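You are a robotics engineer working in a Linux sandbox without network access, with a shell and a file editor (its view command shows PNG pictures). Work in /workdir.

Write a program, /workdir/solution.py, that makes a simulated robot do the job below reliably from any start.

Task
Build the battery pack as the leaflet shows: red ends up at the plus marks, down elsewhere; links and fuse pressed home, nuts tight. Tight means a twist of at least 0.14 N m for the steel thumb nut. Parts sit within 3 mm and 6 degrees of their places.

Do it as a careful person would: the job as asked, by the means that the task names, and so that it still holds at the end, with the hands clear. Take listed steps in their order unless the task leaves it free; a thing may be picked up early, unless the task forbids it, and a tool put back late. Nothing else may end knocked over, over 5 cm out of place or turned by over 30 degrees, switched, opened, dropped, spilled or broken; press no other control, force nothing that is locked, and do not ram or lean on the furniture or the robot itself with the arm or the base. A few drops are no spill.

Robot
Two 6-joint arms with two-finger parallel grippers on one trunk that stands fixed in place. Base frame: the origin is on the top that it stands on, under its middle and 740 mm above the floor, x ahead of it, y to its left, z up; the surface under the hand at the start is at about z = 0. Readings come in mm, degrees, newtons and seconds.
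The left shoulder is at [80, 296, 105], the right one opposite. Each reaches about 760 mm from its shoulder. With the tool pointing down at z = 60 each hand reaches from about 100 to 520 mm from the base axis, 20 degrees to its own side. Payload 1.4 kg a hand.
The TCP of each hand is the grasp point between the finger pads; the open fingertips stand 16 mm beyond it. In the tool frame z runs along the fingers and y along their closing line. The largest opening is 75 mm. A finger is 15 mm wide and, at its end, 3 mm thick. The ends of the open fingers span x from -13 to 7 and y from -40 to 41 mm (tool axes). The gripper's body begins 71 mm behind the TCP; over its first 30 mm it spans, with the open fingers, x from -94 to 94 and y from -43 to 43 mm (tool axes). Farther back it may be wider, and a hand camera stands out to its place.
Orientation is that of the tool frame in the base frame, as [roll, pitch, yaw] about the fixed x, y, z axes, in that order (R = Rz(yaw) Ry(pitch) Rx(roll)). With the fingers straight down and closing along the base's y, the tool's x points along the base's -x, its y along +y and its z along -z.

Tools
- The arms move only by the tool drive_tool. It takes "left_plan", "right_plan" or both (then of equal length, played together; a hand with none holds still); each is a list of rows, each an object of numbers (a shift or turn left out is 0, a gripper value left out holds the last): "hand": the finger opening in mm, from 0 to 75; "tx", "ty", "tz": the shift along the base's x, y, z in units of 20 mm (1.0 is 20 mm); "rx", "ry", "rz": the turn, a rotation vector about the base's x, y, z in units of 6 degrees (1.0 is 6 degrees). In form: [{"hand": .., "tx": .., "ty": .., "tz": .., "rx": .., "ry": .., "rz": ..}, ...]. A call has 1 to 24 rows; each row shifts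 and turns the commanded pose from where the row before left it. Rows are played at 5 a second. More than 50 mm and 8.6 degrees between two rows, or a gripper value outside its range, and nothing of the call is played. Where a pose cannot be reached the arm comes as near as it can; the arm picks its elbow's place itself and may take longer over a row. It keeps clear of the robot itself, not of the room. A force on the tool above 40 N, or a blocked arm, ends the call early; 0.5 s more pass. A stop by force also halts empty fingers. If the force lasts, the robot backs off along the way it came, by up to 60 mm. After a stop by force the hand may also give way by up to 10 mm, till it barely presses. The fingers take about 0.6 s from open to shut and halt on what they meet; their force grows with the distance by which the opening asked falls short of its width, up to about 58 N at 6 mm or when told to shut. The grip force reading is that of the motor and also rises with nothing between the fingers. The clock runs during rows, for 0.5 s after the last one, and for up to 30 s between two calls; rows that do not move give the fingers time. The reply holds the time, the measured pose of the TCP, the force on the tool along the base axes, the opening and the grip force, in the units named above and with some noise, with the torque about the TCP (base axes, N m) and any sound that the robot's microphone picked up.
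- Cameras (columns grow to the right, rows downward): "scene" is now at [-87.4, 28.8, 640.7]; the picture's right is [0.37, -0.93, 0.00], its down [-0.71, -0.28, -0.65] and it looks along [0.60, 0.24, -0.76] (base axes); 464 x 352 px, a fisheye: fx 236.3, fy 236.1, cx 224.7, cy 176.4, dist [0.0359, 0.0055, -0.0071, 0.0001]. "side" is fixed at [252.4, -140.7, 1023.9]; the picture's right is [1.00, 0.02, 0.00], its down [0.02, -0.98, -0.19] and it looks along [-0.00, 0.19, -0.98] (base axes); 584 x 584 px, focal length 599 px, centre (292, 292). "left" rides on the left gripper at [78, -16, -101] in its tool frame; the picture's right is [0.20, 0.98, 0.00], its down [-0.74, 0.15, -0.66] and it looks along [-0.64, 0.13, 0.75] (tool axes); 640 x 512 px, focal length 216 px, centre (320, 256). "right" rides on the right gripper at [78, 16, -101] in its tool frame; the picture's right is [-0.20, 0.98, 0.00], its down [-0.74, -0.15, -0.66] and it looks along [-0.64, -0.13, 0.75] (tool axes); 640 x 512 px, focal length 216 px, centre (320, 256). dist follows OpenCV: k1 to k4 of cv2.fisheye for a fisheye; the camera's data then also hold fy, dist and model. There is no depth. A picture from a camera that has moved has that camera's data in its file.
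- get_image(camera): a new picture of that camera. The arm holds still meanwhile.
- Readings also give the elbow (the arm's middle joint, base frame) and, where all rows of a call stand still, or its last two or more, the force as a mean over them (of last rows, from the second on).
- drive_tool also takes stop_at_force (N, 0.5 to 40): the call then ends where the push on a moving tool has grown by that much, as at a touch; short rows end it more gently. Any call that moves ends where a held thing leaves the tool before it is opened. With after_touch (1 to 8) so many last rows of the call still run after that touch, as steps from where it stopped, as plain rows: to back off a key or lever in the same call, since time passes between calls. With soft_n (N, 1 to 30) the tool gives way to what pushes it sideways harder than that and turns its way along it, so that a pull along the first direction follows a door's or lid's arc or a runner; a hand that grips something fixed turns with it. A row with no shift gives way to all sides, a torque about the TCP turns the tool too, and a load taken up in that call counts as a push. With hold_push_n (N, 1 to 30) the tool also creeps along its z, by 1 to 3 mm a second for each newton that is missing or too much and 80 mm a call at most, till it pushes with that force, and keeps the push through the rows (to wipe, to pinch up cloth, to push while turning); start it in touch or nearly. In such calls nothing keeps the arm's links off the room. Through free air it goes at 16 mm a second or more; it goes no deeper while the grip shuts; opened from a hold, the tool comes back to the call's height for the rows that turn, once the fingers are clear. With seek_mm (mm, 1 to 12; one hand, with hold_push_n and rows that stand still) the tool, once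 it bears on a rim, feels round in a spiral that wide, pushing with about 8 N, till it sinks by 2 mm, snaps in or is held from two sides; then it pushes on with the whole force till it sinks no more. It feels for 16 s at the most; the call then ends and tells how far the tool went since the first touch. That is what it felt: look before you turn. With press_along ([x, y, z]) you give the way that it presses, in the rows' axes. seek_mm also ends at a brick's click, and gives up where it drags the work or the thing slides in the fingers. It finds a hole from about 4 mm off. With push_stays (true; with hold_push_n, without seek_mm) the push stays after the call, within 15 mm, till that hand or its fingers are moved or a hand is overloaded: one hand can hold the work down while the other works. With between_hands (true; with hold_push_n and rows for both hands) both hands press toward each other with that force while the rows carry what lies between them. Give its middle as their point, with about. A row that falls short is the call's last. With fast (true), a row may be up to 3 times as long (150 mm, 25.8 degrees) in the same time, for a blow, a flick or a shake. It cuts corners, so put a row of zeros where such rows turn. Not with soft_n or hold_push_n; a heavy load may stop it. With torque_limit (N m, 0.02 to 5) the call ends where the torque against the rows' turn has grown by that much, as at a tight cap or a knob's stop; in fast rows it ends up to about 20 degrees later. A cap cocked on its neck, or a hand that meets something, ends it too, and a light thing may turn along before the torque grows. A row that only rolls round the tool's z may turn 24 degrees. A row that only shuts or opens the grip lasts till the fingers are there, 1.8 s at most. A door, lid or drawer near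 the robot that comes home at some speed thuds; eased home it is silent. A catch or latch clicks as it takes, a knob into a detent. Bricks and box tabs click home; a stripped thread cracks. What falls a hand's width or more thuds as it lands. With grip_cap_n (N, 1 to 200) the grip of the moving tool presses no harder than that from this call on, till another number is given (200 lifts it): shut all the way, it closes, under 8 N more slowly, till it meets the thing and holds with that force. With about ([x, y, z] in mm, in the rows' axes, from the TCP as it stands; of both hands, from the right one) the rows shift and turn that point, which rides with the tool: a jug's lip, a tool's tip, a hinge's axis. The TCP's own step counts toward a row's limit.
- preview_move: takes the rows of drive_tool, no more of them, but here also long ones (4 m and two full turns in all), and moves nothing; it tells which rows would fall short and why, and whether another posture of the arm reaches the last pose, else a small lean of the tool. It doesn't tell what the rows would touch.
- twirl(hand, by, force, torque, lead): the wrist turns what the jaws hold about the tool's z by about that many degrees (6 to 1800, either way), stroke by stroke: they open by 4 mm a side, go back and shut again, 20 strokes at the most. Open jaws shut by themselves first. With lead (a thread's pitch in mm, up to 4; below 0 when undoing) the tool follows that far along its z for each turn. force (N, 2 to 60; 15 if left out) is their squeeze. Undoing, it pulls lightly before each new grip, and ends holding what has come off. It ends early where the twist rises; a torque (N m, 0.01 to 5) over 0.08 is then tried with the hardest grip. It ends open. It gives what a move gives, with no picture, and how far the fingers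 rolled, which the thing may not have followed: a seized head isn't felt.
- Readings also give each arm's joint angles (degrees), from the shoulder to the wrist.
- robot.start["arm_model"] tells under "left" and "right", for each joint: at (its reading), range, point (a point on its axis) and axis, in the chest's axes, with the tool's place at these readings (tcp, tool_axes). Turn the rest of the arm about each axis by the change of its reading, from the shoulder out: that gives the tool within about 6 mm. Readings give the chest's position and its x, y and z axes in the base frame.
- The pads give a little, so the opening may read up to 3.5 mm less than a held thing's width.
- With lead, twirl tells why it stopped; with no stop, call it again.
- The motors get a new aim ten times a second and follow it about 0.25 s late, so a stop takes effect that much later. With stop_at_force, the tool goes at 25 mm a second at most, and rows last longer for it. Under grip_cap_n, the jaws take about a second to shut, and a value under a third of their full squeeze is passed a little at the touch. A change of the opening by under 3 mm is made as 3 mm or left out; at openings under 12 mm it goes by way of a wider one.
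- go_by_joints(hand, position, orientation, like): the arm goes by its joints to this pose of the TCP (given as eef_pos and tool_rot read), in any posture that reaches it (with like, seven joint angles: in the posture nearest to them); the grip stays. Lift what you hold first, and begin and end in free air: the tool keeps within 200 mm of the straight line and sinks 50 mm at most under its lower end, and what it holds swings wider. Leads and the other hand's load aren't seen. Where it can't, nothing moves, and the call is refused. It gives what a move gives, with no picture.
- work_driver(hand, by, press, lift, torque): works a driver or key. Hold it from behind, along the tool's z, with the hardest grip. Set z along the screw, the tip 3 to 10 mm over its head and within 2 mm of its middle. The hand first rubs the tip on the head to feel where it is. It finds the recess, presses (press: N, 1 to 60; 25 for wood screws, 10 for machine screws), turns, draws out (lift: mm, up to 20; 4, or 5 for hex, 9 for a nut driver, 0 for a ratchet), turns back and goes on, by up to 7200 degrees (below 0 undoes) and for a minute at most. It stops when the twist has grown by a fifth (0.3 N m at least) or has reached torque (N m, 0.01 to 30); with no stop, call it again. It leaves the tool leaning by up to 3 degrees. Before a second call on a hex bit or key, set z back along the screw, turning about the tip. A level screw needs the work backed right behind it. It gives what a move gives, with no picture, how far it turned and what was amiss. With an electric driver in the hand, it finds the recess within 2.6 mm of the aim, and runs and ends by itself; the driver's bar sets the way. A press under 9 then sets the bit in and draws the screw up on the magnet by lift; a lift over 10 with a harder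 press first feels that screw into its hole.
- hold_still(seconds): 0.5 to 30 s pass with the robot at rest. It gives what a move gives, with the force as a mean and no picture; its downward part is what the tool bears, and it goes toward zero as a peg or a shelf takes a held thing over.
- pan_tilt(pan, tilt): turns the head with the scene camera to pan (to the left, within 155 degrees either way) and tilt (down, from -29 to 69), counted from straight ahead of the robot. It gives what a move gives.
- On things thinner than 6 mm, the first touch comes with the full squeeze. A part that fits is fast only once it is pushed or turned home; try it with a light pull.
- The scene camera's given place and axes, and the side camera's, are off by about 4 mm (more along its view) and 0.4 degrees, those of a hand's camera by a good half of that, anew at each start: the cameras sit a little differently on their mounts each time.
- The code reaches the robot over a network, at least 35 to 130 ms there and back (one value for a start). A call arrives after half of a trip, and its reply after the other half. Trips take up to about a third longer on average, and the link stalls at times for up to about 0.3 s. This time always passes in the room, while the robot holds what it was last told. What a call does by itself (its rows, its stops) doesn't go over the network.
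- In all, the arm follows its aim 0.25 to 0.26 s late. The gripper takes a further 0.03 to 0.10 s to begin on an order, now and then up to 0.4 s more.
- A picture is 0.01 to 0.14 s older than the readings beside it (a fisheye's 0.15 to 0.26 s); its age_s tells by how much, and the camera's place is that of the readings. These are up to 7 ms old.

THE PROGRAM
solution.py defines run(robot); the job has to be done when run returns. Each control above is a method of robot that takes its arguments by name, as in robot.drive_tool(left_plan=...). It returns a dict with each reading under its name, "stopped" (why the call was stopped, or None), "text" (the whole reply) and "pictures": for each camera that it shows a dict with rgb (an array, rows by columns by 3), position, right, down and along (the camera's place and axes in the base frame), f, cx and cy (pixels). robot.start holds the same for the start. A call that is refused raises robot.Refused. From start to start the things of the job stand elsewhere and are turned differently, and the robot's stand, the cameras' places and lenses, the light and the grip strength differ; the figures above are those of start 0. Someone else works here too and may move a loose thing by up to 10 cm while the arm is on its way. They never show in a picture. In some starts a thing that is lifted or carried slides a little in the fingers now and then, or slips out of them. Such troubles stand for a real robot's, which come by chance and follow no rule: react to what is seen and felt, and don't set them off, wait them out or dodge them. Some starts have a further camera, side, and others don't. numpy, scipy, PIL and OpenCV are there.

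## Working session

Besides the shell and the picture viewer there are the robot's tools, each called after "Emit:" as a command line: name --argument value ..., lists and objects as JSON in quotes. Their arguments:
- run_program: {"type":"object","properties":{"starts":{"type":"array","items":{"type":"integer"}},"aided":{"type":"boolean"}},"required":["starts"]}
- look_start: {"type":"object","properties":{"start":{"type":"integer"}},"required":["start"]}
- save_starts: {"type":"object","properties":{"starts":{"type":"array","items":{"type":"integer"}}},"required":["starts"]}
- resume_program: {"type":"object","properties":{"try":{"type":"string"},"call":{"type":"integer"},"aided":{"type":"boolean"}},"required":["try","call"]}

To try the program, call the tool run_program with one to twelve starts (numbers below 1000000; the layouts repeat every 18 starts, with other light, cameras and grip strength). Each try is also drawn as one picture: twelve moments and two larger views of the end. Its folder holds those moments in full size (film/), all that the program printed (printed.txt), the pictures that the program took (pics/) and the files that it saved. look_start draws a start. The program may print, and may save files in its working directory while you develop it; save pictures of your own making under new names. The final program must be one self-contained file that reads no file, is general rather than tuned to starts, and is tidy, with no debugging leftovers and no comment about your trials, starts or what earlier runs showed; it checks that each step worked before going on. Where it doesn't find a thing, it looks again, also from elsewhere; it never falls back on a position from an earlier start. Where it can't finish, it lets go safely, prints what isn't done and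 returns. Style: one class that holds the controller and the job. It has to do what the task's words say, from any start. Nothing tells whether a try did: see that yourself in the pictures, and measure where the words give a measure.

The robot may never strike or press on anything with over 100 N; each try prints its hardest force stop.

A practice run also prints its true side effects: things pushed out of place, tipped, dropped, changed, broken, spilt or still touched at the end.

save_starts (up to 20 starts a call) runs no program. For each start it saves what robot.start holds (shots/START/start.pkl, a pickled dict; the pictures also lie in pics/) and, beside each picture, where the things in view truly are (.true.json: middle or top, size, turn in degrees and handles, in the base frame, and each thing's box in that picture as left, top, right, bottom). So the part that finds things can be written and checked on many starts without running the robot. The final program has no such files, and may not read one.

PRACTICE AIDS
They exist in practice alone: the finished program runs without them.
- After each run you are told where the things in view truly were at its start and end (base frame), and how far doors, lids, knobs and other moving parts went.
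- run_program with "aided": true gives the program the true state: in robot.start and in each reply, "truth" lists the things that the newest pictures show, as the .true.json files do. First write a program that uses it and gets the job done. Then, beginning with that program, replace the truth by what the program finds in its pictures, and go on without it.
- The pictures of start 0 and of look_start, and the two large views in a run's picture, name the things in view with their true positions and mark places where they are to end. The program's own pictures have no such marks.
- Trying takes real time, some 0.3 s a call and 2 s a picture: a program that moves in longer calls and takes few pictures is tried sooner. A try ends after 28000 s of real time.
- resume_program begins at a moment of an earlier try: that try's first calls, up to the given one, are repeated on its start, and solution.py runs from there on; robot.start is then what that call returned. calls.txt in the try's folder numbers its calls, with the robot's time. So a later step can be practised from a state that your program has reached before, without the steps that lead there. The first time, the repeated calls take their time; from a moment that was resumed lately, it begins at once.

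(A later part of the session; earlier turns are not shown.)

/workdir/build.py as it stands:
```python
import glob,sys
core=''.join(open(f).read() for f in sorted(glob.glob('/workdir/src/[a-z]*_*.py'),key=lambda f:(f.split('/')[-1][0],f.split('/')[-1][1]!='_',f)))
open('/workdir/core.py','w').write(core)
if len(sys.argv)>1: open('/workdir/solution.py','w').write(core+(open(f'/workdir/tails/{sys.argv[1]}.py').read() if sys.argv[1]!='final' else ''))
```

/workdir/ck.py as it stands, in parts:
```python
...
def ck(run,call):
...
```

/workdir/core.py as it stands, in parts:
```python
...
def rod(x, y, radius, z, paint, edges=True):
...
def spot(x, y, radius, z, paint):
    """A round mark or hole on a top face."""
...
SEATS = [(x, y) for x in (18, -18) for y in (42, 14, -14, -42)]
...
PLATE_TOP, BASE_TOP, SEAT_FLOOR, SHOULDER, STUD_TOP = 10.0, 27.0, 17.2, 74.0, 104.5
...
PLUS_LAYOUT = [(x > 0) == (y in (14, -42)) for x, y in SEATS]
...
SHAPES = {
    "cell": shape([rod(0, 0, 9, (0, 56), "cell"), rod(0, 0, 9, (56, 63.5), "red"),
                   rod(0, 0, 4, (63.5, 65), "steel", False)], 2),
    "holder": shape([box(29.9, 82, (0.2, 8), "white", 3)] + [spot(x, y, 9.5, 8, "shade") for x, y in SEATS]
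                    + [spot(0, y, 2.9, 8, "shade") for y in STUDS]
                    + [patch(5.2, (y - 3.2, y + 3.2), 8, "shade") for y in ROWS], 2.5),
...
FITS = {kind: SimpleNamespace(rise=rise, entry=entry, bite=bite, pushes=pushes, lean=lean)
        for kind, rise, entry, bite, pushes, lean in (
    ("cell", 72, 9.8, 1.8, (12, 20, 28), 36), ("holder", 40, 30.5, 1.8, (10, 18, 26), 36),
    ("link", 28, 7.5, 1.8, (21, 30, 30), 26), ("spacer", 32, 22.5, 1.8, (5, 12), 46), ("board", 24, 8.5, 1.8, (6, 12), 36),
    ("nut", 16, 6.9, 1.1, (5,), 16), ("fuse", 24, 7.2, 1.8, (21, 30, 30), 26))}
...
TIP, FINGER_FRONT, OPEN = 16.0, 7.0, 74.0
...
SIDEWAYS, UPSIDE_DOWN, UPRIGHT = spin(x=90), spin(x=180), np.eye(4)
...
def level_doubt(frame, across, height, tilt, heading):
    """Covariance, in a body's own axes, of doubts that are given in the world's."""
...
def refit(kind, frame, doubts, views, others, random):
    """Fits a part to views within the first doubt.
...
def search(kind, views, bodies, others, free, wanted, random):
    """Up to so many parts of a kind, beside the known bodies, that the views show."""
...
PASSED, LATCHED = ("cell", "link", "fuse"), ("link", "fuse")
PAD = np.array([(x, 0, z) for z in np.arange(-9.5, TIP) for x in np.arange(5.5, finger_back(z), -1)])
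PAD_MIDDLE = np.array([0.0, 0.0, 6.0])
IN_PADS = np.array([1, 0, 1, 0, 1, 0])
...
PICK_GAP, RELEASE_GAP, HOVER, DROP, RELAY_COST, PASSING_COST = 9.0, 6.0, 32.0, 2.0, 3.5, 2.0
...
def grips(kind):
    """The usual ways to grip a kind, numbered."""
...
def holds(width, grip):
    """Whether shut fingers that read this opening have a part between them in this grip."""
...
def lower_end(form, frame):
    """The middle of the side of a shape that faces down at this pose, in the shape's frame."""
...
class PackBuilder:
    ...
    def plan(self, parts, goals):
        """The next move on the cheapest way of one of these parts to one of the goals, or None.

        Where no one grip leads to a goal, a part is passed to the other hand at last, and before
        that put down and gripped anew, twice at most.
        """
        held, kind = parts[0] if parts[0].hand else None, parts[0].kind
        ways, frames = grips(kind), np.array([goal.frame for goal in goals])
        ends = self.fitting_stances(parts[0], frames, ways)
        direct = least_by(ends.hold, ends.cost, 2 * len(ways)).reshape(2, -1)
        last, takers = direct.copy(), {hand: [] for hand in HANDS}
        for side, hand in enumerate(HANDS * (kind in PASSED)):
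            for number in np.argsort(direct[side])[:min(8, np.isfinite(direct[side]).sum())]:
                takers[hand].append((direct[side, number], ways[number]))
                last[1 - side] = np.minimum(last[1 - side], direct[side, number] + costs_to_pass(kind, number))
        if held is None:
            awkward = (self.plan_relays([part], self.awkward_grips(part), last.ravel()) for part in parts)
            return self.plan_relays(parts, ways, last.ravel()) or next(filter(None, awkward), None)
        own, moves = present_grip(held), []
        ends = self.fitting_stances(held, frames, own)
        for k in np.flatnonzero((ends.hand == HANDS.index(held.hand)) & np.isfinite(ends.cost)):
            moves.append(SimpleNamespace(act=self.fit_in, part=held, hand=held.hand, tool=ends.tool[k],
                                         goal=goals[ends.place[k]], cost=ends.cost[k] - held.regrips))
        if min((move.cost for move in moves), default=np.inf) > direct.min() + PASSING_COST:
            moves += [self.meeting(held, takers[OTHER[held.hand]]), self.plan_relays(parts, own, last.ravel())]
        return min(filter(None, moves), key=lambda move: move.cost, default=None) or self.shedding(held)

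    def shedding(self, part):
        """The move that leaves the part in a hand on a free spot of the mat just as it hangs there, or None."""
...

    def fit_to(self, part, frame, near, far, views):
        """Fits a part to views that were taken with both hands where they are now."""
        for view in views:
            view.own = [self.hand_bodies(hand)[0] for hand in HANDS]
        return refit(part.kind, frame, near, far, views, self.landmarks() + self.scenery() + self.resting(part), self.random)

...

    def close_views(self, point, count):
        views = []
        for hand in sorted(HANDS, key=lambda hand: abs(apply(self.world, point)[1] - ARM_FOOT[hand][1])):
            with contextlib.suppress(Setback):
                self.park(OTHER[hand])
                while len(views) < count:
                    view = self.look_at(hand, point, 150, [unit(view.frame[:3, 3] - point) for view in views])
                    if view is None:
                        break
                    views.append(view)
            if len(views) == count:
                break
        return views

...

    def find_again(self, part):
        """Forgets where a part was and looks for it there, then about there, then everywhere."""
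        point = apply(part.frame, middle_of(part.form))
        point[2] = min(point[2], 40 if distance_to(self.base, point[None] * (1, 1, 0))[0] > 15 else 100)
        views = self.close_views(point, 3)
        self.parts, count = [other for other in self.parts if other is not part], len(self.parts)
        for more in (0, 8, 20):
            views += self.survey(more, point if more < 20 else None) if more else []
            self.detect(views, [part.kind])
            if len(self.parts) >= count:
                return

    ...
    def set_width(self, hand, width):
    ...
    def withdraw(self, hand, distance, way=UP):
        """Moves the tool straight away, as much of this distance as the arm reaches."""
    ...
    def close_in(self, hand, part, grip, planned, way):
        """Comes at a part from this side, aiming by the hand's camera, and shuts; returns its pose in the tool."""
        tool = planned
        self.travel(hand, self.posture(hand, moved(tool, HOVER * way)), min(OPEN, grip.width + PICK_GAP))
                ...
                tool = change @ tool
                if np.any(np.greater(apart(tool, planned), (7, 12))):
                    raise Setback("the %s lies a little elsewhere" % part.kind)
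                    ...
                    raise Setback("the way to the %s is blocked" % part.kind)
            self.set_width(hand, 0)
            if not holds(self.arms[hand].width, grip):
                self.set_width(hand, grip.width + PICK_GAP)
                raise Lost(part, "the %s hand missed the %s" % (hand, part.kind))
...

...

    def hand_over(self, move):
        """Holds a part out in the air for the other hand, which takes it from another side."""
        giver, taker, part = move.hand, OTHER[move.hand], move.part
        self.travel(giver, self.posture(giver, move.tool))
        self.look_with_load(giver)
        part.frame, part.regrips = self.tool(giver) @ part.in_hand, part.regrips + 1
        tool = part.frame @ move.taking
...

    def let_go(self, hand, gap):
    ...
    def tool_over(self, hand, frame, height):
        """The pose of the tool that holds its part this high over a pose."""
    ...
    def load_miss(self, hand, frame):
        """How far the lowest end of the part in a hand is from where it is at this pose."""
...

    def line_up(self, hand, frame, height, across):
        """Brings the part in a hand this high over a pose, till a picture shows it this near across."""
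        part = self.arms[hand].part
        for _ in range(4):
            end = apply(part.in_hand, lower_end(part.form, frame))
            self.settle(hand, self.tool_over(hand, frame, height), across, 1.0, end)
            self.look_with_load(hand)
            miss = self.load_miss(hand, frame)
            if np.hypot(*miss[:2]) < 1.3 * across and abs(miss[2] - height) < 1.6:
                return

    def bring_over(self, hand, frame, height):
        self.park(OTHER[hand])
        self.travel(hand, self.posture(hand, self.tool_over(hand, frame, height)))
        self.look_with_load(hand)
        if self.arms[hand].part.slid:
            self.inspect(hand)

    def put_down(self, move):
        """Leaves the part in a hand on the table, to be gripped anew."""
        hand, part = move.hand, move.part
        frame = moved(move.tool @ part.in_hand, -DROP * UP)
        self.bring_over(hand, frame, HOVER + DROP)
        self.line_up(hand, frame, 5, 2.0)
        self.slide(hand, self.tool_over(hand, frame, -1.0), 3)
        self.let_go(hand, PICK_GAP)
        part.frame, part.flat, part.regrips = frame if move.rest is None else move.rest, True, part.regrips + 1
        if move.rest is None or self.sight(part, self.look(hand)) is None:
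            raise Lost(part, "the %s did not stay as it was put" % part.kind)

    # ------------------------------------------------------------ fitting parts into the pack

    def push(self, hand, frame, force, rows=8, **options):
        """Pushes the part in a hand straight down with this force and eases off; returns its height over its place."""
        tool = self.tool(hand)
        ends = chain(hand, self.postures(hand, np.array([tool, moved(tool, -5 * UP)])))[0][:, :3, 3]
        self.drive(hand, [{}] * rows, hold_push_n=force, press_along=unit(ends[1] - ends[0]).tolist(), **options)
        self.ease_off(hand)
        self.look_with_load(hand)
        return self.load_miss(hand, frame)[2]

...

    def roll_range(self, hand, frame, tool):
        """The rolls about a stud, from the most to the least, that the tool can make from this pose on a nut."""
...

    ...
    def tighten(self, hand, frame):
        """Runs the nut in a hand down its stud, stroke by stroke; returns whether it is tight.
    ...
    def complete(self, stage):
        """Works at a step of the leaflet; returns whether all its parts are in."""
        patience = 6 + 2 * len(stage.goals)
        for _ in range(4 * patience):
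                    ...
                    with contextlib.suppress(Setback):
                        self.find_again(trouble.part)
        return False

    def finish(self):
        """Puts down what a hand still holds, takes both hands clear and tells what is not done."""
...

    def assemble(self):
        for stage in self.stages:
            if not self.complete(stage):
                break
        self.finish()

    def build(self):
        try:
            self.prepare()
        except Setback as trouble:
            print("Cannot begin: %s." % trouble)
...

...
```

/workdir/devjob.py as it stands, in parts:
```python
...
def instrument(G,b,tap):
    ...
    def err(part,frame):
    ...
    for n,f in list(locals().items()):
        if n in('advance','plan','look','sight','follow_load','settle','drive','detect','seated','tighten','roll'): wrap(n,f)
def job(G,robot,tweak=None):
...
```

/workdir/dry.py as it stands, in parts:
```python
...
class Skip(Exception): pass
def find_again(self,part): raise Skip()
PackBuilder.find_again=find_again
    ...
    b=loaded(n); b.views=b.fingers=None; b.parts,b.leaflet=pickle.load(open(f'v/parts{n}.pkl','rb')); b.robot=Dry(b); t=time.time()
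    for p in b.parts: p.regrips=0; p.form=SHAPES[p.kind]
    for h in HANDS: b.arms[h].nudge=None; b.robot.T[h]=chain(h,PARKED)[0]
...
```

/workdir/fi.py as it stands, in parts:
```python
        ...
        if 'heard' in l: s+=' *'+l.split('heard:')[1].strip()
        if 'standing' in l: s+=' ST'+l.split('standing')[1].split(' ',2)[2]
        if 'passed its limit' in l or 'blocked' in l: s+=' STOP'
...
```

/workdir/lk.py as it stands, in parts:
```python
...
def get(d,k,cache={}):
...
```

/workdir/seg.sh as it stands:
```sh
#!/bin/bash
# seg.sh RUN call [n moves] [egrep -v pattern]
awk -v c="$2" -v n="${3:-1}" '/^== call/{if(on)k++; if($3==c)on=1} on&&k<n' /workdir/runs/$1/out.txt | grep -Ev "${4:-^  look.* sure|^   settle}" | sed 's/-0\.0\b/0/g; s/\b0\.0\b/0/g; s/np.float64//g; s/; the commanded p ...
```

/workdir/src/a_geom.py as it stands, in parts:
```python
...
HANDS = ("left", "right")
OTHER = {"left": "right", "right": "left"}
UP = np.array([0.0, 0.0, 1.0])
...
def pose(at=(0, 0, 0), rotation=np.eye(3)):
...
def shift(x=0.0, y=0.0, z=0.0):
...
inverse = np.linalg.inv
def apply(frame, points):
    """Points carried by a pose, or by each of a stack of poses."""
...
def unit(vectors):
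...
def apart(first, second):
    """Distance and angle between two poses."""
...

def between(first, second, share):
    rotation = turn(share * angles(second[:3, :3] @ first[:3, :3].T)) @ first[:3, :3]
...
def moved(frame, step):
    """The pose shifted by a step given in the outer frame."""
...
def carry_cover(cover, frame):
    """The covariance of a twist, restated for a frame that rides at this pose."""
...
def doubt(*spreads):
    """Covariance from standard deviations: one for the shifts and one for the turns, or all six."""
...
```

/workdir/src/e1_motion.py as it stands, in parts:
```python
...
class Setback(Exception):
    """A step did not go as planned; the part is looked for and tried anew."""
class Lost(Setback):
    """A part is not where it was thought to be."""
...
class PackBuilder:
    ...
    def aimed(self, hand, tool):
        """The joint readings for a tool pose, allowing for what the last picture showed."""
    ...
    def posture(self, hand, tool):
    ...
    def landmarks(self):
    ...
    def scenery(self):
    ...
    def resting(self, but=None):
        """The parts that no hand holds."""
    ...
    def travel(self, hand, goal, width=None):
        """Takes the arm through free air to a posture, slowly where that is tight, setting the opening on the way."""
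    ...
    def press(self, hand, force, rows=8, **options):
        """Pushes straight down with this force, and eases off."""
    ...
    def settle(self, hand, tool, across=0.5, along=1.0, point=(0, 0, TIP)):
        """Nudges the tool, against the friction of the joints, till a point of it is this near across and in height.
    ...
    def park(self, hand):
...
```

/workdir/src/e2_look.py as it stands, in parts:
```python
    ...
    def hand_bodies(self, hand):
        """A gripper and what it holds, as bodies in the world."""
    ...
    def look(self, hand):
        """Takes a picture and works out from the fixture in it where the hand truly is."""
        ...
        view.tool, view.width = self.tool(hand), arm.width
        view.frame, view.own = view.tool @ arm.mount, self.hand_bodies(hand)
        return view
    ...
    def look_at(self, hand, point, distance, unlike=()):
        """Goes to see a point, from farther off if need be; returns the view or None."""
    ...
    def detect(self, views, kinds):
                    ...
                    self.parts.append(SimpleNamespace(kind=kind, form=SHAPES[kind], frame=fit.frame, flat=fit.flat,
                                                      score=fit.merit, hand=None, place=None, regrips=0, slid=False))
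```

```bash
cd /workdir && cat > /tmp/x.py <<'E'
import sys; sys.path.insert(0,'/workdir'); from ed import *
cut('e4_','    def fit_to','    def close_views','''    def fit_to(self, part, frame, doubts, views):
        """Fits a part to views that were taken with both hands where they are now."""
        for view in views:
            view.own = [self.hand_bodies(hand)[0] for hand in HANDS]
        return refit(part.kind, frame, doubts, views, self.landmarks() + self.scenery() + self.resting(part), self.random)

    def sight(self, part, view):
        """Fits a part anew to a fresh view of an empty hand; returns how it moved, or None if it is not there."""
        frame, level = part.frame, (0.25, 0.25) if part.flat else (0.8, 2)
        doubts = [doubt(slack / 2, slack / 3) if part.hand else level_doubt(frame, slack, *level, 2 * slack) for slack in (1.5, 5)]
        found = self.fit_to(part, frame, doubts, [view])
        if found.good:
            part.frame = found.frame
        elif found.absent and not part.hand:
            return None
        return part.frame @ inverse(frame)

    def follow_load(self, hand, views, slack):
        """Fits the part in a hand to views, and notes if it may have slid between the pads by more than the slack."""
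        part, tool = self.arms[hand].part, self.tool(hand)
        doubts = [carry_cover(doubt(slide, 0.2, slide, 0.3, 2 * slide, 0.3), pose(-PAD_MIDDLE) @ part.in_hand)
                  for slide in (slack, 3.5, 11)]
        found = self.fit_to(part, tool @ part.in_hand, doubts, views)
        part.slid = not found.good or len(views) == 1 and (part.slid or found.far)
        if found.good:
            part.in_hand = inverse(tool) @ found.frame

    def check_hold(self, hand):
        """Raises a setback if the hand has lost its part."""
        arm = self.arms[hand]
        part = arm.part
        if not holds(arm.width, part.grip):
            part.frame, part.hand, arm.part = self.tool(hand) @ part.in_hand, None, None
            raise Lost(part, "the %s is not in the %s hand" % (part.kind, hand))

    def look_with_load(self, hand, slack=0.2):
        """Sees where a hand and its part are; with the other hand's camera too, if that one watches."""
        self.check_hold(hand)
        views = [self.look(each) for each in (hand, OTHER[hand]) if each in (hand, self.watcher)]
        self.follow_load(hand, [view for view in views if view.sure or view.hand == hand], slack)

    def watch(self, hand, frame):
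        """Lets the other hand watch, from another side, how the part in a hand goes down to a pose."""
        arm, tool = self.arms[hand], self.tool(hand)
        point = apply(tool @ arm.part.in_hand, lower_end(arm.part.form, frame))
        arm.ahead = [self.aimed(hand, self.tool_over(hand, frame, height)) for height in (0, HOVER / 2, HOVER)]
        with contextlib.suppress(Setback):
            if self.look_at(OTHER[hand], point, 160, [unit((tool @ arm.mount)[:3, 3] - point), -tool[:3, 2]]):
                self.watcher = OTHER[hand]
        arm.ahead = []
        self.look_with_load(hand, 1.5)

''')
sub('e4_','if np.any(np.greater(apart(tool, planned), (7, 12))):','if far_off(tool, planned):')
sub('e4_','''        self.travel(giver, self.posture(giver, move.tool))
        self.look_with_load(giver)
''','''        self.carry(giver, move.tool)
''')
sub('e4_','''    def hand_over(self, move):''','''    def carry(self, hand, tool, frame=None):
        """Takes a loaded hand to a tool pose. If its part is to go down to a pose from there, it is watched as needed."""
        part = self.arms[hand].part
        planned = part.in_hand
        self.travel(hand, self.posture(hand, tool))
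        self.look_with_load(hand)
        if frame is not None and (part.slid or part.kind == "fuse"):
            self.watch(hand, frame)
        if far_off(inverse(part.in_hand), inverse(planned)):
            raise Setback("the %s has slid in the %s hand" % (part.kind, hand))

    def hand_over(self, move):''')
cut('e4_','    def line_up','    def roll_range','''    def line_up(self, hand, frame, height, across):
        """Brings the part in a hand this high over a pose and this near across; returns whether nothing hindered that."""
        part = self.arms[hand].part
        first = part.in_hand
        for _ in range(4):
            end = apply(part.in_hand, lower_end(part.form, frame))
            blocked = self.settle(hand, self.tool_over(hand, frame, height), across, 1.0, end)
            self.look_with_load(hand)
            miss = self.load_miss(hand, frame)
            if np.hypot(*miss[:2]) < 1.3 * across and abs(miss[2] - height) < 1.6:
                break
            if blocked or far_off(inverse(part.in_hand), inverse(first)):
                return False
        return True

    def bring_over(self, hand, frame, height):
        self.park(OTHER[hand])
        self.carry(hand, self.tool_over(hand, frame, height), frame)

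    def put_down(self, move):
        """Leaves the part in a hand on the table, to be gripped anew."""
        hand, part = move.hand, move.part
        frame = moved(move.tool @ part.in_hand, -DROP * UP)
        self.bring_over(hand, frame, HOVER + DROP)
        if not self.line_up(hand, frame, 5, 2.0) and move.rest is not None:
            self.withdraw(hand, HOVER)
            part.misjudged = True
            raise Setback("the %s cannot be put down so" % part.kind)
        self.slide(hand, self.tool_over(hand, frame, max(-1.0, self.load_miss(hand, frame)[2] - 8)), 3)
        self.let_go(hand, PICK_GAP)
        part.frame, part.flat, part.regrips = frame if move.rest is None else move.rest, True, part.regrips + 1
        if move.rest is None or self.sight(part, self.look(hand)) is None:
            raise Lost(part, "the %s did not stay as it was put" % part.kind)

    # ------------------------------------------------------------ fitting parts into the pack

    def push(self, hand, frame, force, rows=8, **options):
        """Pushes the part in a hand straight down with this force; returns its height over its place then."""
        self.press(hand, force, rows, **options)
        self.look_with_load(hand)
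        return self.load_miss(hand, frame)[2]

    def sink(self, hand, frame, height):
        """Lowers the part in a hand toward this height over its place; returns the height that it has then."""
        self.slide(hand, self.tool_over(hand, frame, height), 3)
        self.look_with_load(hand)
        return self.load_miss(hand, frame)[2]

    def enter(self, hand, frame, fitting, reach):
        """Gets the part in a hand past the rim of its place, feeling this far round; returns whether it did."""
        kind, inside = self.arms[hand].part.kind, fitting.entry - fitting.bite
        if not self.line_up(hand, frame, fitting.entry + 2.5, 0.4):
            return False
        height = self.sink(hand, frame, fitting.entry - 4.5)
        if height > inside and kind in LATCHED:
            height = self.push(hand, frame, fitting.pushes[0])
        if height > inside and not self.snaps:
            height = self.push(hand, frame, fitting.pushes[0], 2, seek_mm=reach)
            height -= 0.6 * (np.hypot(*self.load_miss(hand, frame)[:2]) < 1.2)
        return height <= inside

    def press_home(self, hand, frame, fitting):
        """Takes the part in a hand from inside its rim down to its place; returns whether it may be let go there."""
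        part = self.arms[hand].part
        latched, height = part.kind in LATCHED, self.load_miss(hand, frame)[2]
        while height > 6 and not latched:
            aim = max(height - 11, 2)
            height = self.sink(hand, frame, aim)
            if height > aim + 3:
                break
        for force in fitting.pushes:
            if self.snaps:
                break
            height = self.push(hand, frame, force)
            if height < 1.5 and not latched:
                break
        return height < 4.5 and (self.tool(hand) @ part.in_hand)[:3, 2] @ frame[:3, 2] > 0.96

    def snap_home(self, hand, part, frame):
        """Presses with the shut fingertips on a part that stands in its place; returns whether it snaps home."""
        top, rotation = frame[:3, 3] + part.form.most[2] * UP, self.tool(hand)[:3, :3]
        tool = pose(top - rotation @ FINGERTIP, rotation)
        self.set_width(hand, 0)
        with contextlib.suppress(Setback):
            for _ in range(2):
                for height in (12, 7):
                    self.settle(hand, moved(tool, height * UP), 0.5, 1.0, FINGERTIP)
                    self.look(hand)
                self.slide(hand, tool, 3)
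                self.press(hand, 30, 12)
                self.withdraw(hand, HOVER)
                if self.snaps:
                    break
        return self.snaps > 0

    def fit_in(self, move):
        """Feels the part in a hand into its place, presses or turns it home and lets go."""
        hand, part, fitting = move.hand, move.part, FITS[move.part.kind]
        frame = move.tool @ part.in_hand
        for reach in (2.5, 3.5, 5):
            self.bring_over(hand, frame, fitting.rise)
            self.snaps = 0
            inside = self.enter(hand, frame, fitting, reach)
            if inside and (part.kind == "nut" or self.press_home(hand, frame, fitting)) or self.snaps:
                break
            self.withdraw(hand, fitting.rise - self.load_miss(hand, frame)[2])
            part.slid = True
        else:
            part.misjudged = True
            raise Setback("the %s does not go into its place" % part.kind)
        firm = self.tighten(hand, frame) if part.kind == "nut" else self.snaps > 0
        self.let_go(hand, RELEASE_GAP)
        seated = self.seated(part, frame, self.look(hand))
        if part.kind in LATCHED and not firm:
            seated = firm = seated is not None and self.snap_home(hand, part, frame)
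        if not seated and not firm:
            raise Lost(part, "the %s does not sit in its place" % part.kind)
        part.frame, part.place, move.goal.part, move.goal.done = frame, move.goal, part, firm or part.kind != "nut"

    def seated(self, part, frame, view):
        """Whether a view leaves no doubt that a part that was let go sits at this pose; None if it is not even near."""
        found = self.fit_to(part, frame, [level_doubt(frame, 0.4, 1, 1, 1), level_doubt(frame, 0.5, 5, 3, 2)], [view])
        return None if found.absent else not (found.good and apart(found.frame, frame)[0] > 3.5)

''')
sub('d_grips','PAD_MIDDLE = np.array([0.0, 0.0, 6.0])','PAD_MIDDLE, FINGERTIP = np.array([0.0, 0.0, 6.0]), np.array([2.0, 0.0, TIP])')
sub('a_geom','def between(','''def far_off(first, second):
    """Whether a plan that was made for one pose no longer holds for the other."""
    return np.any(np.greater(apart(first, second), (7, 12)))


def between(''')
sub('e2_','regrips=0, slid=False))','regrips=0, slid=False,\n                                                      misjudged=False))')
sub('e3_','''        ways, frames = grips(kind), np.array''','''        if held and held.misjudged:
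            return self.shedding(held)
        ways, frames = grips(kind), np.array''')
sub('e4_','''            self.set_width(hand, 0)
            stroke = rolls''','''            self.set_width(hand, 0)
            self.check_hold(hand)
            stroke = rolls''')
E
python /tmp/x.py && python build.py && grep -h "standing" runs/025_*/out.txt | awk '{print $3}' | sort | uniq -c; grep -h "standing" runs/025_*/out.txt | grep -E "FAR|False|BAD" | cut -c1-110 | head -40
```

```text
     12 board
     97 cell
     12 fuse
     12 holder
     48 link
     24 nut
     24 spacer
   standing False nut e0.08/84 o0.23 BAD [0.0 -0.0 0.1] 0.0deg 
   standing True link e0.85/88 o0.95 FAR [-0.0 0.1 1.5] 0.7deg ERR [-1.0 0.0 -1.1]
   standing True nut e0.69/83 o0.76 FAR [0.2 -0.1 0.6] 1.5deg 
   standing True cell e0.70/22 o0.34 FAR [0.0 -0.0 -1.0] 0.5deg ERR [0.0 -0.0 -0.3]
   standing True link e0.36/67 o0.78 FAR [-0.0 -0.2 3.0] 0.7deg ERR [-1.0 0.0 -7.1]
   standing True nut e0.76/83 o0.95 FAR [-0.2 -0.0 -0.3] 1.8deg 
   standing True nut e0.80/83 o0.90 FAR [-0.3 -0.1 0.6] 2.1deg 
   standing False cell e0.06/94 o0.07 BAD [0.0 0.0 -0.0] 0.1deg 
   standing True cell e0.45/29 o0.16 BAD [-0.1 -0.0 -0.0] 0.2deg ERR [0.0 -0.0 -0.3]
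   standing True nut e0.70/80 o0.77 FAR [0.2 -0.2 1.2] 1.9deg 
   standing True fuse e0.68/51 o0.45 FAR [-0.3 0.0 -2.8] 1.9deg 
   standing True nut e0.64/83 o0.92 FAR [-0.2 -0.1 0.1] 1.8deg 
   standing True cell e0.57/16 o0.06 BAD [0.1 -0.0 0.0] 0.0deg ERR [0.0 -0.0 -0.3]
   standing True cell e0.65/25 o0.25 FAR [0.1 -0.0 -1.1] 0.1deg ERR [0.0 0.0 -0.3]
   standing True cell e0.80/34 o0.26 FAR [0.2 0.1 -1.5] 0.3deg ERR [0.0 -1.0 -0.3]
   standing True nut e0.75/81 o0.77 FAR [0.3 0.0 0.6] 1.7deg 
   standing True fuse e0.69/44 o0.40 FAR [-0.4 -0.0 -1.5] 2.3deg 
   standing True nut e0.77/83 o0.94 FAR [-0.2 -0.1 1.1] 1.8deg 
   standing True nut e0.81/87 o0.94 FAR [-0.2 -0.1 0.9] 1.3deg 
   standing True cell e0.55/30 o0.24 FAR [-0.1 0.0 -0.6] 0.2deg ERR [0.0 -1.0 -0.3]
   standing True cell e0.76/33 o0.28 FAR [0.1 0.1 -1.8] 0.2deg ERR [0.0 0.0 -0.3]
   standing True board e0.85/195 o0.77 FAR [0.2 -0.2 1.5] 0.5deg ERR [-0.0 -0.0 -0.2]
   standing True cell e0.30/28 o0.25 BAD [-0.0 0.0 -0.0] 0.0deg ERR [0.0 -0.0 -0.3]
   standing True fuse e0.30/67 o0.34 BAD [0.1 0.0 0.1] 0.0deg 
```

```bash
cd /workdir && grep -B7 "standing False nut" runs/025_*/out.txt | cut -c10-170; grep -B1 -E "standing True cell.*o0\.[012]" runs/025_*/out.txt | grep look | cut -c10-130
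```

```text
start54/out.txt-   settle 1 [6.9 3.7 -10.2] -> [15.1 11.2 -0.6] 10.3deg
start54/out.txt-   drive 1650 {} 0.0 1.0s went [-8.0 -8.9 -2.4] F [-2.9 -1.8 13.6] w0.0 g44
start54/out.txt-   roll (np.float64(105.0), np.float64(-90.0)) {'torque_limit': 0.15} by 160 [-0.08, -0.12, 0.03] None
start54/out.txt-   tight False
start54/out.txt-   drive 1653 {} 25.0 1.0s went [8.1 5.0 1.3] F [1.5 -1.9 8.1] w24.7 g0
start54/out.txt-   [1654 drive_tool] right hand out of reach, approached as far as the arm can: row 4 (row 4: joint 4 at its end (1 is at the shoulder); short by
start54/out.txt-  look 425 r sure 0.89/302 [0.2 2.0 -0.1 0.1 -0.1 -0.0] tcp [2.6 -68.9 136.7]
start54/out.txt:   standing False nut e0.08/84 o0.23 BAD [0.0 -0.0 0.1] 0.0deg 
start54/out.txt-  look 128 l sure 0.87/328 [0.8 0.4 1.3 0.0 0.0 -0.1] tcp [-18.9 15.7 99.4]
start54/out.txt-  look 182 l sure 0.92/431 [0.3 -0.2 0.6 -0.0 -0.0 -0.1] tcp [17.4 -13.1 103.4]
start58/out.txt-  look 112 r sure 0.88/336 [-0.4 0.9 1.9 -0.3 0.2 -0.1] tcp [-17.6 13.6 101.6]
start58/out.txt-  look 127 r sure 0.94/263 [0.7 0.2 1.1 -0.1 0.1 0.0] tcp [18.6 41.9 100.4]
start59/out.txt-  look 147 r sure 0.91/284 [1.2 -0.2 1.0 0.1 0.2 0.1] tcp [18.1 -13.4 101.1]
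start60/out.txt-  look 174 l sure 0.78/238 [1.8 -0.4 1.7 -0.0 0.3 0.1] tcp [17.9 -4.0 97.3]
start61/out.txt-  look 137 r sure 0.89/374 [-0.1 -0.3 0.3 0.1 0.1 -0.1] tcp [17.7 -14.9 104.7]
start62/out.txt-  look 144 r sure 0.93/610 [-1.2 0.7 3.2 -0.2 -0.4 -0.0] tcp [-23.2 14.4 91.5]
start62/out.txt-  look 171 r sure 0.91/248 [1.4 1.2 2.2 -0.0 0.2 -0.1] tcp [18.3 -23.4 93.6]
start62/out.txt-  look 223 l sure 0.89/480 [0.8 -0.0 1.2 0.1 0.1 -0.0] tcp [18.4 44.3 101.4]
start63/out.txt-  look 103 l sure 0.87/392 [0.5 -0.7 1.6 0.3 0.3 0.0] tcp [-18.2 15.5 100.6]
start63/out.txt-  look 137 r sure 0.93/160 [1.4 0.4 1.0 -0.1 -0.0 0.2] tcp [19.8 30.7 96.9]
start65/out.txt-  look 112 r sure 0.94/598 [-1.0 0.9 2.9 -0.3 -0.3 -0.1] tcp [-24.6 14.6 89.9]
start65/out.txt-  look 130 r sure 0.91/246 [0.7 0.1 0.5 0.1 0.1 0.1] tcp [18.3 -24.5 103.9]
start65/out.txt-  look 154 l sure 0.89/459 [0.0 -0.3 0.8 0.1 0.0 -0.0] tcp [18.2 43.2 106.1]
start66/out.txt-  look 126 r sure 0.85/388 [0.5 -1.2 0.4 -0.0 0.1 0.2] tcp [-17.5 13.4 106.6]
start66/out.txt-  look 141 r sure 0.88/370 [-0.1 0.6 0.8 -0.1 0.1 -0.2] tcp [17.9 -14.6 105.9]
```

```bash
cd /workdir && C=70 Z=2 COLS=4 python lk2.py 025_start54:128:0,0,80 025_start54:182:0,0,80 025_start58:112:0,0,80 025_start60:174:0,0,80 025_start62:171:0,0,80 025_start63:137:0,0,80 025_start65:154:0,0,80 025_start66:141:0,0,80; python sm.py 025_start54 | grep -E "^nut|^board" | cut -c1-400
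```

```text
board1: 1102 Rp14 | 1117 Rv10 | 1132 Lp10 | 1149 L>10
nut2: 1191 Lp10 | 1206 L>10
nut1: 1303 Rp10 | 1314 R>10 s *thud????????????????
```

View /workdir/v/tmp.png

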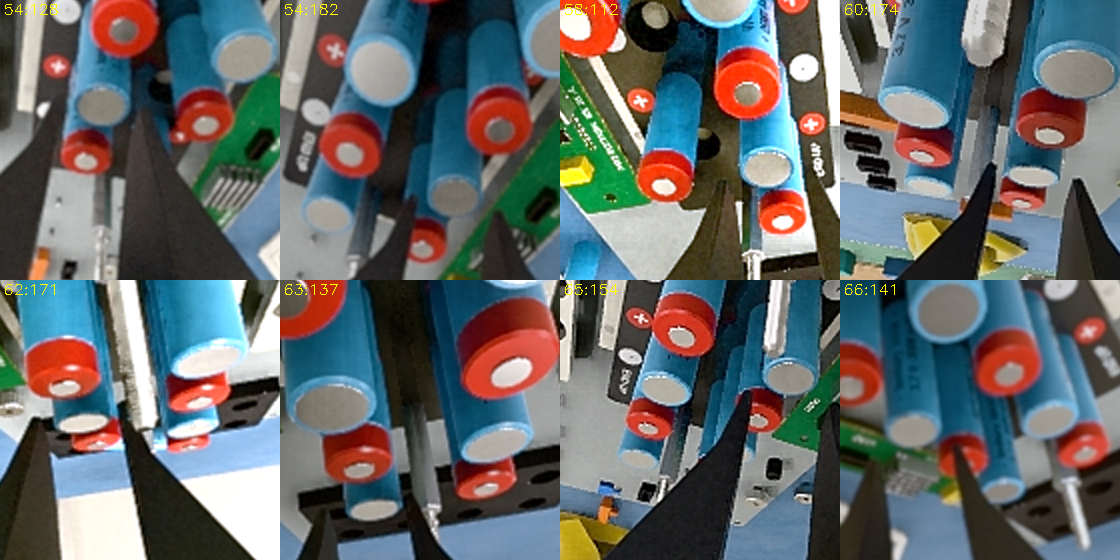

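```bash
cd /workdir && sed -n 1,62p src/b_model.py; W=150 ./seg.sh 025_start54 1314 1 "^  look.* sure" | head -16
```

```text
# ---------------------------------------------------------------- shapes of things

PAINT = {"mat": (62, 95, 128), "plate": (125, 128, 126), "black": (24, 23, 22), "pit": (10, 9, 9),
         "shade": (52, 54, 50), "white": (222, 218, 204), "mark": (205, 200, 200), "rail": (180, 174, 165),
         "red": (185, 38, 30), "cell": (45, 128, 168), "orange": (205, 98, 24), "green": (10, 90, 42),
         "yellow": (195, 165, 20), "fuse": (22, 88, 195), "steel": (170, 166, 155), "fins": (85, 82, 84),
         "hand": (30, 29, 28), "paper": (205, 198, 185)}
PALETTE = np.array(list(PAINT.values()), float)
CODE = {name: k for k, name in enumerate(PAINT)}


def box(x, y, z, paint, corner=0.0, edges=True):
    """A block; each of x, y, z is a range, or one number for a range about zero."""
    spans = np.array([(-s, s) if np.isscalar(s) else s for s in (x, y, z)], float)
    return SimpleNamespace(low=spans[:, 0], high=spans[:, 1], round=False, paint=paint,
                           corner=corner, edges=edges)


def rod(x, y, radius, z, paint, edges=True):
    solid = box((x - radius, x + radius), (y - radius, y + radius), z, paint, edges=edges)
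    solid.round = True
    return solid


def spot(x, y, radius, z, paint):
    """A round mark or hole on a top face."""
    return rod(x, y, radius, (z, z + 0.02), paint)


def patch(x, y, z, paint):
    """A square mark or slot on a top face."""
    return box(x, y, (z, z + 0.02), paint)


def outline(solid, step):
    """Points on the edges of a solid and the edges' directions there."""
    low, high = solid.low, solid.high
    flat = high[2] - low[2] < 0.1
    points, along = [], []
    if solid.round:
        radius = (high[0] - low[0]) / 2
        a = np.linspace(0, 2 * np.pi, max(12, int(2 * np.pi * radius / step)), endpoint=False)
        for z in (high[2],) if flat else (low[2], high[2]):
            points.append(np.c_[low[0] + radius * (1 + np.cos(a)), low[1] + radius * (1 + np.sin(a)), 0 * a + z])
            along.append(np.c_[-np.sin(a), np.cos(a), 0 * a])
        return np.vstack(points), np.vstack(along)
    for axis in range(2 if flat or solid.corner > 1 else 3):
        trim = solid.corner + 0.8
        length = high[axis] - low[axis] - 2 * trim
        if length < 0:
            continue
        count = int(length / max(step, length / 45)) + 1
        i, j = (axis + 1) % 3, (axis + 2) % 3
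        for u, v in itertools.product((low[i], high[i]), (low[j], high[j])):
            line = np.zeros((count, 3))
            line[:, axis], line[:, i], line[:, j] = low[axis] + trim + length * (np.arange(count) + 0.5) / count, u, v
            if not flat or line[0, 2] == high[2]:
                points.append(line)
                along.append(np.tile(np.eye(3)[axis], (count, 1)))
    return np.vstack(points + [np.zeros((0, 3))]), np.vstack(along + [np.zeros((0, 3))])
== call 1314 t=1844 nut 1 cpu 185
plan 0.1s ('right', 'fit_in', 'tilt', 10, '[-1.2 -72.7 118.6]', 'cost 2.3', False)
load e0.93/48 o0.97 slip [0 0 0 0 0 0] w18.7 at [1.7 -69.7 118.0] z [-0.3 -0.7] yaw 30.0 
settle 6 [1.6 2.0 11.0] -> [0.2 0.2 1.0] 0.5deg
load e0.94/42 o0.88 FAR slip [-0.9 0 -0.2 0 1.3 0] w18.2 at [1.4 -72.3 108.3] z [0.8 0.6] yaw 29.7 
settle 6 [1.7 -0.1 1.3] -> [-0.8 -0.1 -0.6] 0.3deg
load e0.92/43 o0.87 slip [0 0 0 0 0 0] w18.2 at [-1.0 -72.1 106.2] z [0 0.1] yaw 30.3 
settle 6 [-1.0 -0.1 -0.8] -> [0.5 0.2 0.4] 0.1deg
load e0.93/42 o0.91 slip [0 0 0 0 0 0] w18.2 at [-0.1 -71.1 108.0] z [-0.1 0] yaw 30.1 
settle 6 [-0.1 0.9 1.0] -> [1.5 1.2 2.1] 0.5deg
load e0.93/42 o0.91 slip [0 0 0 0 0 0] w17.9 at [1.2 -70.3 109.5] z [-0.3 -0.3] yaw 29.9 
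load e0.93/42 o0.82 slip [0 0 0 0 0 0] w17.9 at [0.2 -72.1 104.0] z [-0.6 -0.5] yaw 30.0 
[1347 drive_tool] the right tool went since the first touch: [-0.2, 0.5, -0.1]
drive 1347 {'hold_push_n': 5, 'seek_mm': 2.5} None 17.5s went [-2.1 1.8 -0.2] F [-2.5 -3.6 5.0] w17.9 g58
drive 1348 {'soft_n': 1} None 1.1s went [-0.3 0.3 -0.2] F [-2.8 -4.0 4.7] w17.9 g58
load e0.90/43 o0.85 slip [0 0 0 0 0 0] w17.9 at [0.2 -71.7 103.9] z [-1.2 0.3] yaw 29.5 
```

```bash
cd /workdir && cat > /tmp/a.py <<'E'
import re,glob
for f in sorted(glob.glob('/workdir/runs/02[345]_start*/out.txt')):
    on=False
    for l in open(f):
        if l.startswith('== call'): on='nut' in l; tr=[]; first=True
        if not on: continue
        if l.startswith('   load'):
            m=re.search(r'at \[(.*?)\]',l); x,y,z=map(float,m[1].split()); tr.append('(%.1f %.1f %.1f)'%(x,y-72*(1 if y>0 else -1),z-97.6))
        if 'first touch' in l: tr.append('seek'+l.split('touch:')[1].strip()[:18].replace(',',''))
        if 'seek_mm' in l: tr.append(re.search(r'([\d.]+)s went',l)[1]+'s')
        if l.startswith('   roll') and first: first=False; k=4 if any('seek' in t for t in tr[-4:]) else 1; print(f.split('/')[-2][-2:],' '.join(tr[-k:]),'roll',l.split('by')[1].split()[0])
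E
python /tmp/a.py;  W=150 ./seg.sh 025_start54 1314 1 "xxx" | sed -n 24,36p
```

```text
37 (-0.3 -0.3 5.2) roll -97
37 (0.1 -0.6 5.2) roll -44
38 (0.6 -0.1 4.8) roll -97
40 (-0.4 0.0 5.1) roll -89
54 (0.3 -0.1 4.8) roll -97
54 (0.2 -0.1 6.4) seek[-0.2 0.5 -0.1] 17.5s (0.2 0.3 6.3) roll -89
56 (0.1 -0.1 5.0) roll -97
56 (0.6 -0.1 4.6) roll -97
57 (-0.4 0.1 5.2) roll -89
57 (1.3 -0.3 4.8) roll -67
58 (0.0 0.0 4.9) roll -90
58 (0.9 -0.1 4.6) roll -89
59 (-0.2 0.5 4.9) roll -29
59 (0.4 0.0 4.6) roll -97
60 (-0.4 0.1 4.7) roll -97
60 (0.9 -0.1 4.7) roll -82
61 (-0.7 -0.2 5.7) roll -104
61 (0.6 -0.3 4.5) roll -97
62 (-0.2 0.4 5.2) roll -97
62 (0.2 0.7 5.1) roll -74
63 (-0.7 0.4 4.7) roll -82
63 (0.8 0.5 5.1) roll -89
64 (0.4 0.0 4.5) roll -97
64 (1.3 -0.4 5.2) roll -45
65 (0.2 0.2 4.3) roll -37
65 (-0.5 0.4 4.9) roll -89
66 (-0.4 -0.3 5.4) roll -97
66 (0.5 -0.2 4.9) roll -97
roll ((-7.5), (-90.0)) {'torque_limit': 0.15} by -89 [-0.07, -0.09, 0.06] None
drive 1351 {} 28.0 1.0s went [-0.3 0.2 -1.3] F [-1.2 -0.3 1.4] w28.1 g0
look 386 r sure 0.86/482 [0.6 0.4 0.1 -0.2 0.1 0] tcp [1.2 -72.6 121.8]
settle 2 [0.4 0 -2.5] -> [0.4 0.1 0.2] 0.1deg
drive 1357 {} 0 1.0s went [0.3 -0.2 -0.1] F [-3.6 -2.3 1.0] w19.5 g58
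roll ((105.0), (-90.0)) {'torque_limit': 0.15} by 158 [-0.05, -0.1, 0.01] None
drive 1360 {} 28.0 1.0s went [-0.7 -0.3 -1.0] F [-0.5 -0.5 -0.1] w28.3 g0
look 387 r sure 0.86/485 [-0.3 0.2 -0.3 0 0 -0.2] tcp [0.8 -71.8 123.5]
settle 1 [0 0.9 -0.4] -> [-0.1 0.2 -0.5] 0.4deg
drive 1365 {} 0 1.0s went [-0.1 0.8 0.2] F [0.7 1.0 -0.2] w17.9 g58
roll ((105.0), (-90.0)) {'torque_limit': 0.15} by 158 [-0.01, 0.01, 0.03] None
drive 1368 {} 28.0 1.0s went [0.2 0.1 0.5] F [-2.1 -1.9 -1.9] w28.1 g0
look 388 r sure 0.86/489 [0.5 0.3 -0.4 -0.1 0 0] tcp [1.2 -73.3 124.9]
```

```bash
cd /workdir && cat > /tmp/x.py <<'E'
import sys; sys.path.insert(0,'/workdir'); from ed import *
sub('b2_','rod(0, 0, 4, (63.5, 65), "steel", False)], 2)','rod(0, 0, 4, (63.5, 65), "steel", False), spot(0, 0, 7.2, -0.02, "steel")], 2)')
sub('e4_','height -= 0.6 * (np.hypot','height -= (fitting.bite - 1.1) * (np.hypot')
E
python /tmp/x.py && python build.py && O=1 C=35 Z=6 COLS=2 python lk2.py 025_start54:182:0,-14,80 025_start63:137:0,0,80
cat > /tmp/a.py <<'E'
import sys; sys.path.insert(0,'/workdir')
from lk import *
import re
rnd=np.random.default_rng(0)
goals=[shift(x,y,SEAT_FLOOR) if p else shift(x,y,SEAT_FLOOR+65)@UPSIDE_DOWN for (x,y),p in zip(SEATS,PLUS_LAYOUT)]
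R={True:[],False:[],'flip':[]}
for n in (54,56,57,58,59,61,62,63,64,65,66):
    run=f'025_start{n}'; L=open(f'runs/{run}/out.txt').read().split('\n')
    pics=[int(L[i-1].split()[1]) for i,l in enumerate(L) if 'standing True cell' in l][-3:]
    for k in pics:
        v=get(run,k); v.image=v.image.astype(np.uint8)
        for g in goals:
            there=[b for b in v.bodies if b[0] is SHAPES['cell'] and apart(b[1],g)[0]<8]
            others=v.marks+v.table+[b for b in v.bodies if not any(b is t for t in there)]
            for key,fr in [(bool(there),g)]+[('flip',g@shift(z=65)@UPSIDE_DOWN)]*(bool(there) and k==pics[-1]):
                f=refit('cell',fr,[level_doubt(fr,.6,.5,1,1)],[v],others,rnd)
                if f.count>20: R[key].append((f.score,2*f.merit-f.score,f.merit,f.count))
for k,r in R.items(): print(k,len(r)); print((np.percentile(r,[0,5,25,50,75,95,100],axis=0).T*[[100],[100],[100],[1]]).round())
E
python /tmp/a.py
```

```text
True 224
[[31. 57. 74. 84. 89. 93. 96.]
 [10. 20. 34. 60. 78. 87. 91.]
 [22. 41. 54. 72. 83. 88. 92.]
 [22. 32. 44. 58. 81. 95. 99.]]
False 31
[[ 0.  2.  3.  6. 13. 20. 50.]
 [ 0.  0.  0.  0.  3. 13. 24.]
 [ 0.  1.  2.  4.  8. 18. 26.]
 [21. 24. 36. 55. 81. 96. 97.]]
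flip 80
[[ 3.  4. 26. 36. 45. 53. 62.]
 [ 0.  5. 13. 24. 30. 36. 39.]
 [ 1. 10. 22. 29. 36. 42. 45.]
 [24. 29. 42. 58. 71. 89. 93.]]
```

View /workdir/v/tmp.png

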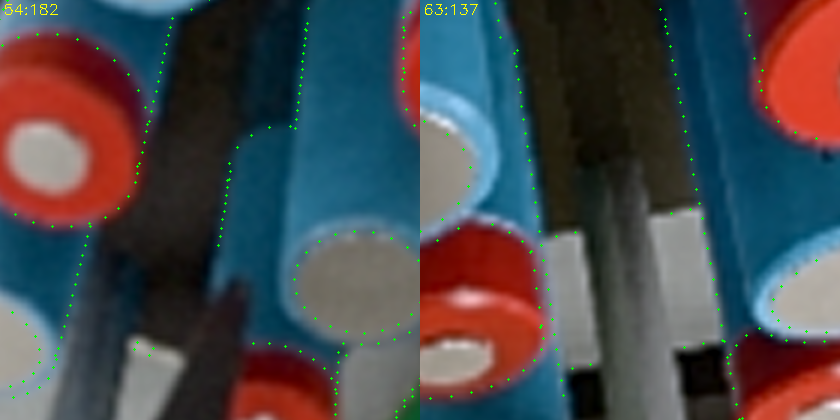

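```bash
cd /workdir && cat > /tmp/x.py <<'E'
import sys; sys.path.insert(0,'/workdir'); from ed import *
sub('b2_','spot(0, 0, 7.2, -0.02','spot(0, 0, 7.4, -0.02')
sub('e2_','view.frame, view.own = view.tool @ arm.mount, self.hand_bodies(hand)','view.frame, view.own = view.tool @ arm.mount, [self.hand_bodies(each)[0] for each in HANDS]')
cut('e4_','    def fit_to','    def sight','''    def fit_to(self, part, frame, doubts, views):
        return refit(part.kind, frame, doubts, views, self.landmarks() + self.scenery() + self.resting(part), self.random)

    def standing(self, part, frame, views):
        """The fit of a part that should stand at a pose in the pack; it also tells whether it does, or clearly does not."""
        found = self.fit_to(part, frame, [level_doubt(frame, 0.5, 1, 1, 1), level_doubt(frame, 0.6, 5, 3, 2)], views)
        near = apart(found.frame, frame)[0] < 3.5
        found.right, found.wrong = near and found.good and found.score > 0.5, found.absent or found.good and not near
        return found

''')
cut('e4_','        seated = self.seated(','    def roll_range','''        found = self.standing(part, frame, [self.look(hand)])
        if part.kind in LATCHED and not firm and not found.absent:
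            firm = self.snap_home(hand, part, frame)
        if not firm and (found.wrong or part.kind in LATCHED):
            raise Lost(part, "the %s does not sit in its place" % part.kind)
        self.assign(part, move.goal, firm or part.kind != "nut")

    def assign(self, part, goal, done=True):
        part.frame, part.place, goal.part, goal.done = goal.frame, goal, part, done

''')
sub('e4_','''        """Forgets where a part was and looks for it there, then about there, then everywhere."""''','''        """Looks for a part in the places that it may have slipped into, where it was, about there and everywhere."""''')
sub('e4_','''        self.parts, count = [other''','''        for goal in goals if part.kind not in LATCHED + ("nut",) and views else ():
            found = self.standing(part, goal.frame, views)
            if found.right and found.merit > 0.6:
                return self.assign(part, goal)
        self.parts, count = [other''')
sub('e4_','def find_again(self, part):','def find_again(self, part, goals):')
sub('e5_','self.find_again(trouble.part)','self.find_again(trouble.part, goals)')
sub('e5_','patience = 6 + 2','patience = 10 + 2')
cut('e5_','    def assemble','    def build','''    def assemble(self):
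        for _ in range(2 * len(self.stages)):
            stage = next((stage for stage in self.stages if not all(goal.part for goal in stage.goals)), None)
            if stage is None or not self.complete(stage):
                break
            if stage.kind == "cell":
                self.review()
        self.finish()

''')
sub('e5_','    def finish(','''    def review(self):
        """Looks whether the parts that were put in still stand in their places; those that do not are to do again."""
        views = self.close_views((SHOULDER + 12) * UP, 3)
        for part in [part for part in self.parts if part.place and views]:
            goal, found = part.place, self.standing(part, part.frame, views)
            if found.count > 60 and not found.right:
                print("Trying anew: a %s is not seen in its place." % part.kind)
                part.place, goal.part, goal.done = None, None, False
                with contextlib.suppress(Setback):
                    self.find_again(part, [goal])

    def finish(''')
cut('devjob.py','    def seated','    def sight','''    def standing(o,self,part,frame,views):
        f=o(self,part,frame,views); print('   standing',len(views),'right'*bool(f.right)+'WRONG'*bool(f.wrong),part.kind,tag(f),f1(f.frame[:3,3]-frame[:3,3]),'%.1fdeg'%apart(frame,f.frame)[1],err(part,frame)); return f
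''')
sub('devjob.py',"'seated'","'standing'")
sub('/workdir/dry.py','def find_again(self,part)','def find_again(self,part,goals)')
sub('/workdir/dry.py','p.regrips=0;','p.regrips=0; p.misjudged=False;')
sub('/workdir/ck.py','p.form=SHAPES[p.kind]','p.form=SHAPES[p.kind]; p.misjudged=getattr(p,"misjudged",False)\n    b.watcher=None\n    for a in b.arms.values(): a.ahead=[]')
E
python /tmp/x.py && python build.py && cat > /tmp/a.py <<'E'
import sys; sys.path.insert(0,'/workdir')
from lk import *
import re
rnd=np.random.default_rng(0)
def test(run,k):
    v=get(run,k); v.image=v.image.astype(np.uint8); kind,ih=v.held
    D=[carry_cover(doubt(s,.2,s,.3,2*s,.3),pose(-PAD_MIDDLE)@ih) for s in (.2,3.5,11)]
    f=refit(kind,v.tool@ih,D,[v],v.marks+v.table+v.bodies,rnd); return kind,f,apart(f.frame,v.tool@ih)
for n in (54,56,57,58,59,60,61,62,63,64,65,66):
    run=f'025_start{n}'; L=open(f'runs/{run}/out.txt').read().split('\n'); out=[]; t=time.time(); c=0
    for i,l in enumerate(L):
        if l.startswith('   load ') and L[i-1].startswith('  look'):
            m=re.search(r'e([\d.]+)/\d+ o([\d.]+)',l)
            if float(m[1])+float(m[2])>1.5: continue
            k=int(L[i-1].split()[1]); kind,f,d=test(run,k); c+=1
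            if not f.good: out.append('%d%sB'%(k,kind[0]))
            elif d[0]>4 or d[1]>12: out.append('%d%s:%.0f/%.0f m%.2f'%(k,kind[0],*d,f.merit))
    print(n,c,'%.0fs'%(time.time()-t),' '.join(out))
E
python /tmp/a.py
```

```text
Traceback (most recent call last):
  File "/tmp/a.py", line 15, in <module>
    k=int(L[i-1].split()[1]); kind,f,d=test(run,k); c+=1
                                       ~~~~^^^^^^^
  File "/tmp/a.py", line 6, in test
    v=get(run,k); v.image=v.image.astype(np.uint8); kind,ih=v.held
                                                    ^^^^^^^
TypeError: cannot unpack non-iterable NoneType object
```

```bash
cd /workdir && sed -i 's/k=int(L\[i-1\].split()\[1\]); kind,f,d/k=int(L[i-1].split()[1])\n            if not get(run,k).held: continue\n            kind,f,d/' /tmp/a.py && python /tmp/a.py
```

```text
54 83 15s 221l:10/180 m0.64 222l:10/179 m0.61 223l:10/180 m0.91 226l:10/180 m0.90 231l:10/180 m0.72 232l:10/180 m0.74 233l:10/180 m0.81
56 94 15s 76cB 107cB 124cB 245sB 246sB 279sB 365fB
57 59 11s 225lB 308sB 313bB 315bB 318bB
58 68 12s 133cB 266sB
59 64 12s 75cB 167hB 256sB 285nB 355fB 360fB
60 103 18s 48cB 49c:19/1 m0.80 50cB 51cB 52cB 53cB 54cB 55cB 56c:17/2 m0.77 57c:17/1 m0.79 58cB 59c:21/17 m0.71 62c:35/29 m0.78 63cB 64cB 65cB 66cB 67cB 68cB 146cB 163cB 376fB 378fB
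61 70 11s 125cB 354f:11/180 m0.66
62 100 16s 134cB 150cB 335sB
63 47 8s 
64 73 12s 112cB 130cB 255sB
65 49 8s 102cB 118cB
66 88 13s 100cB 140cB 307nB 338fB 368fB
```

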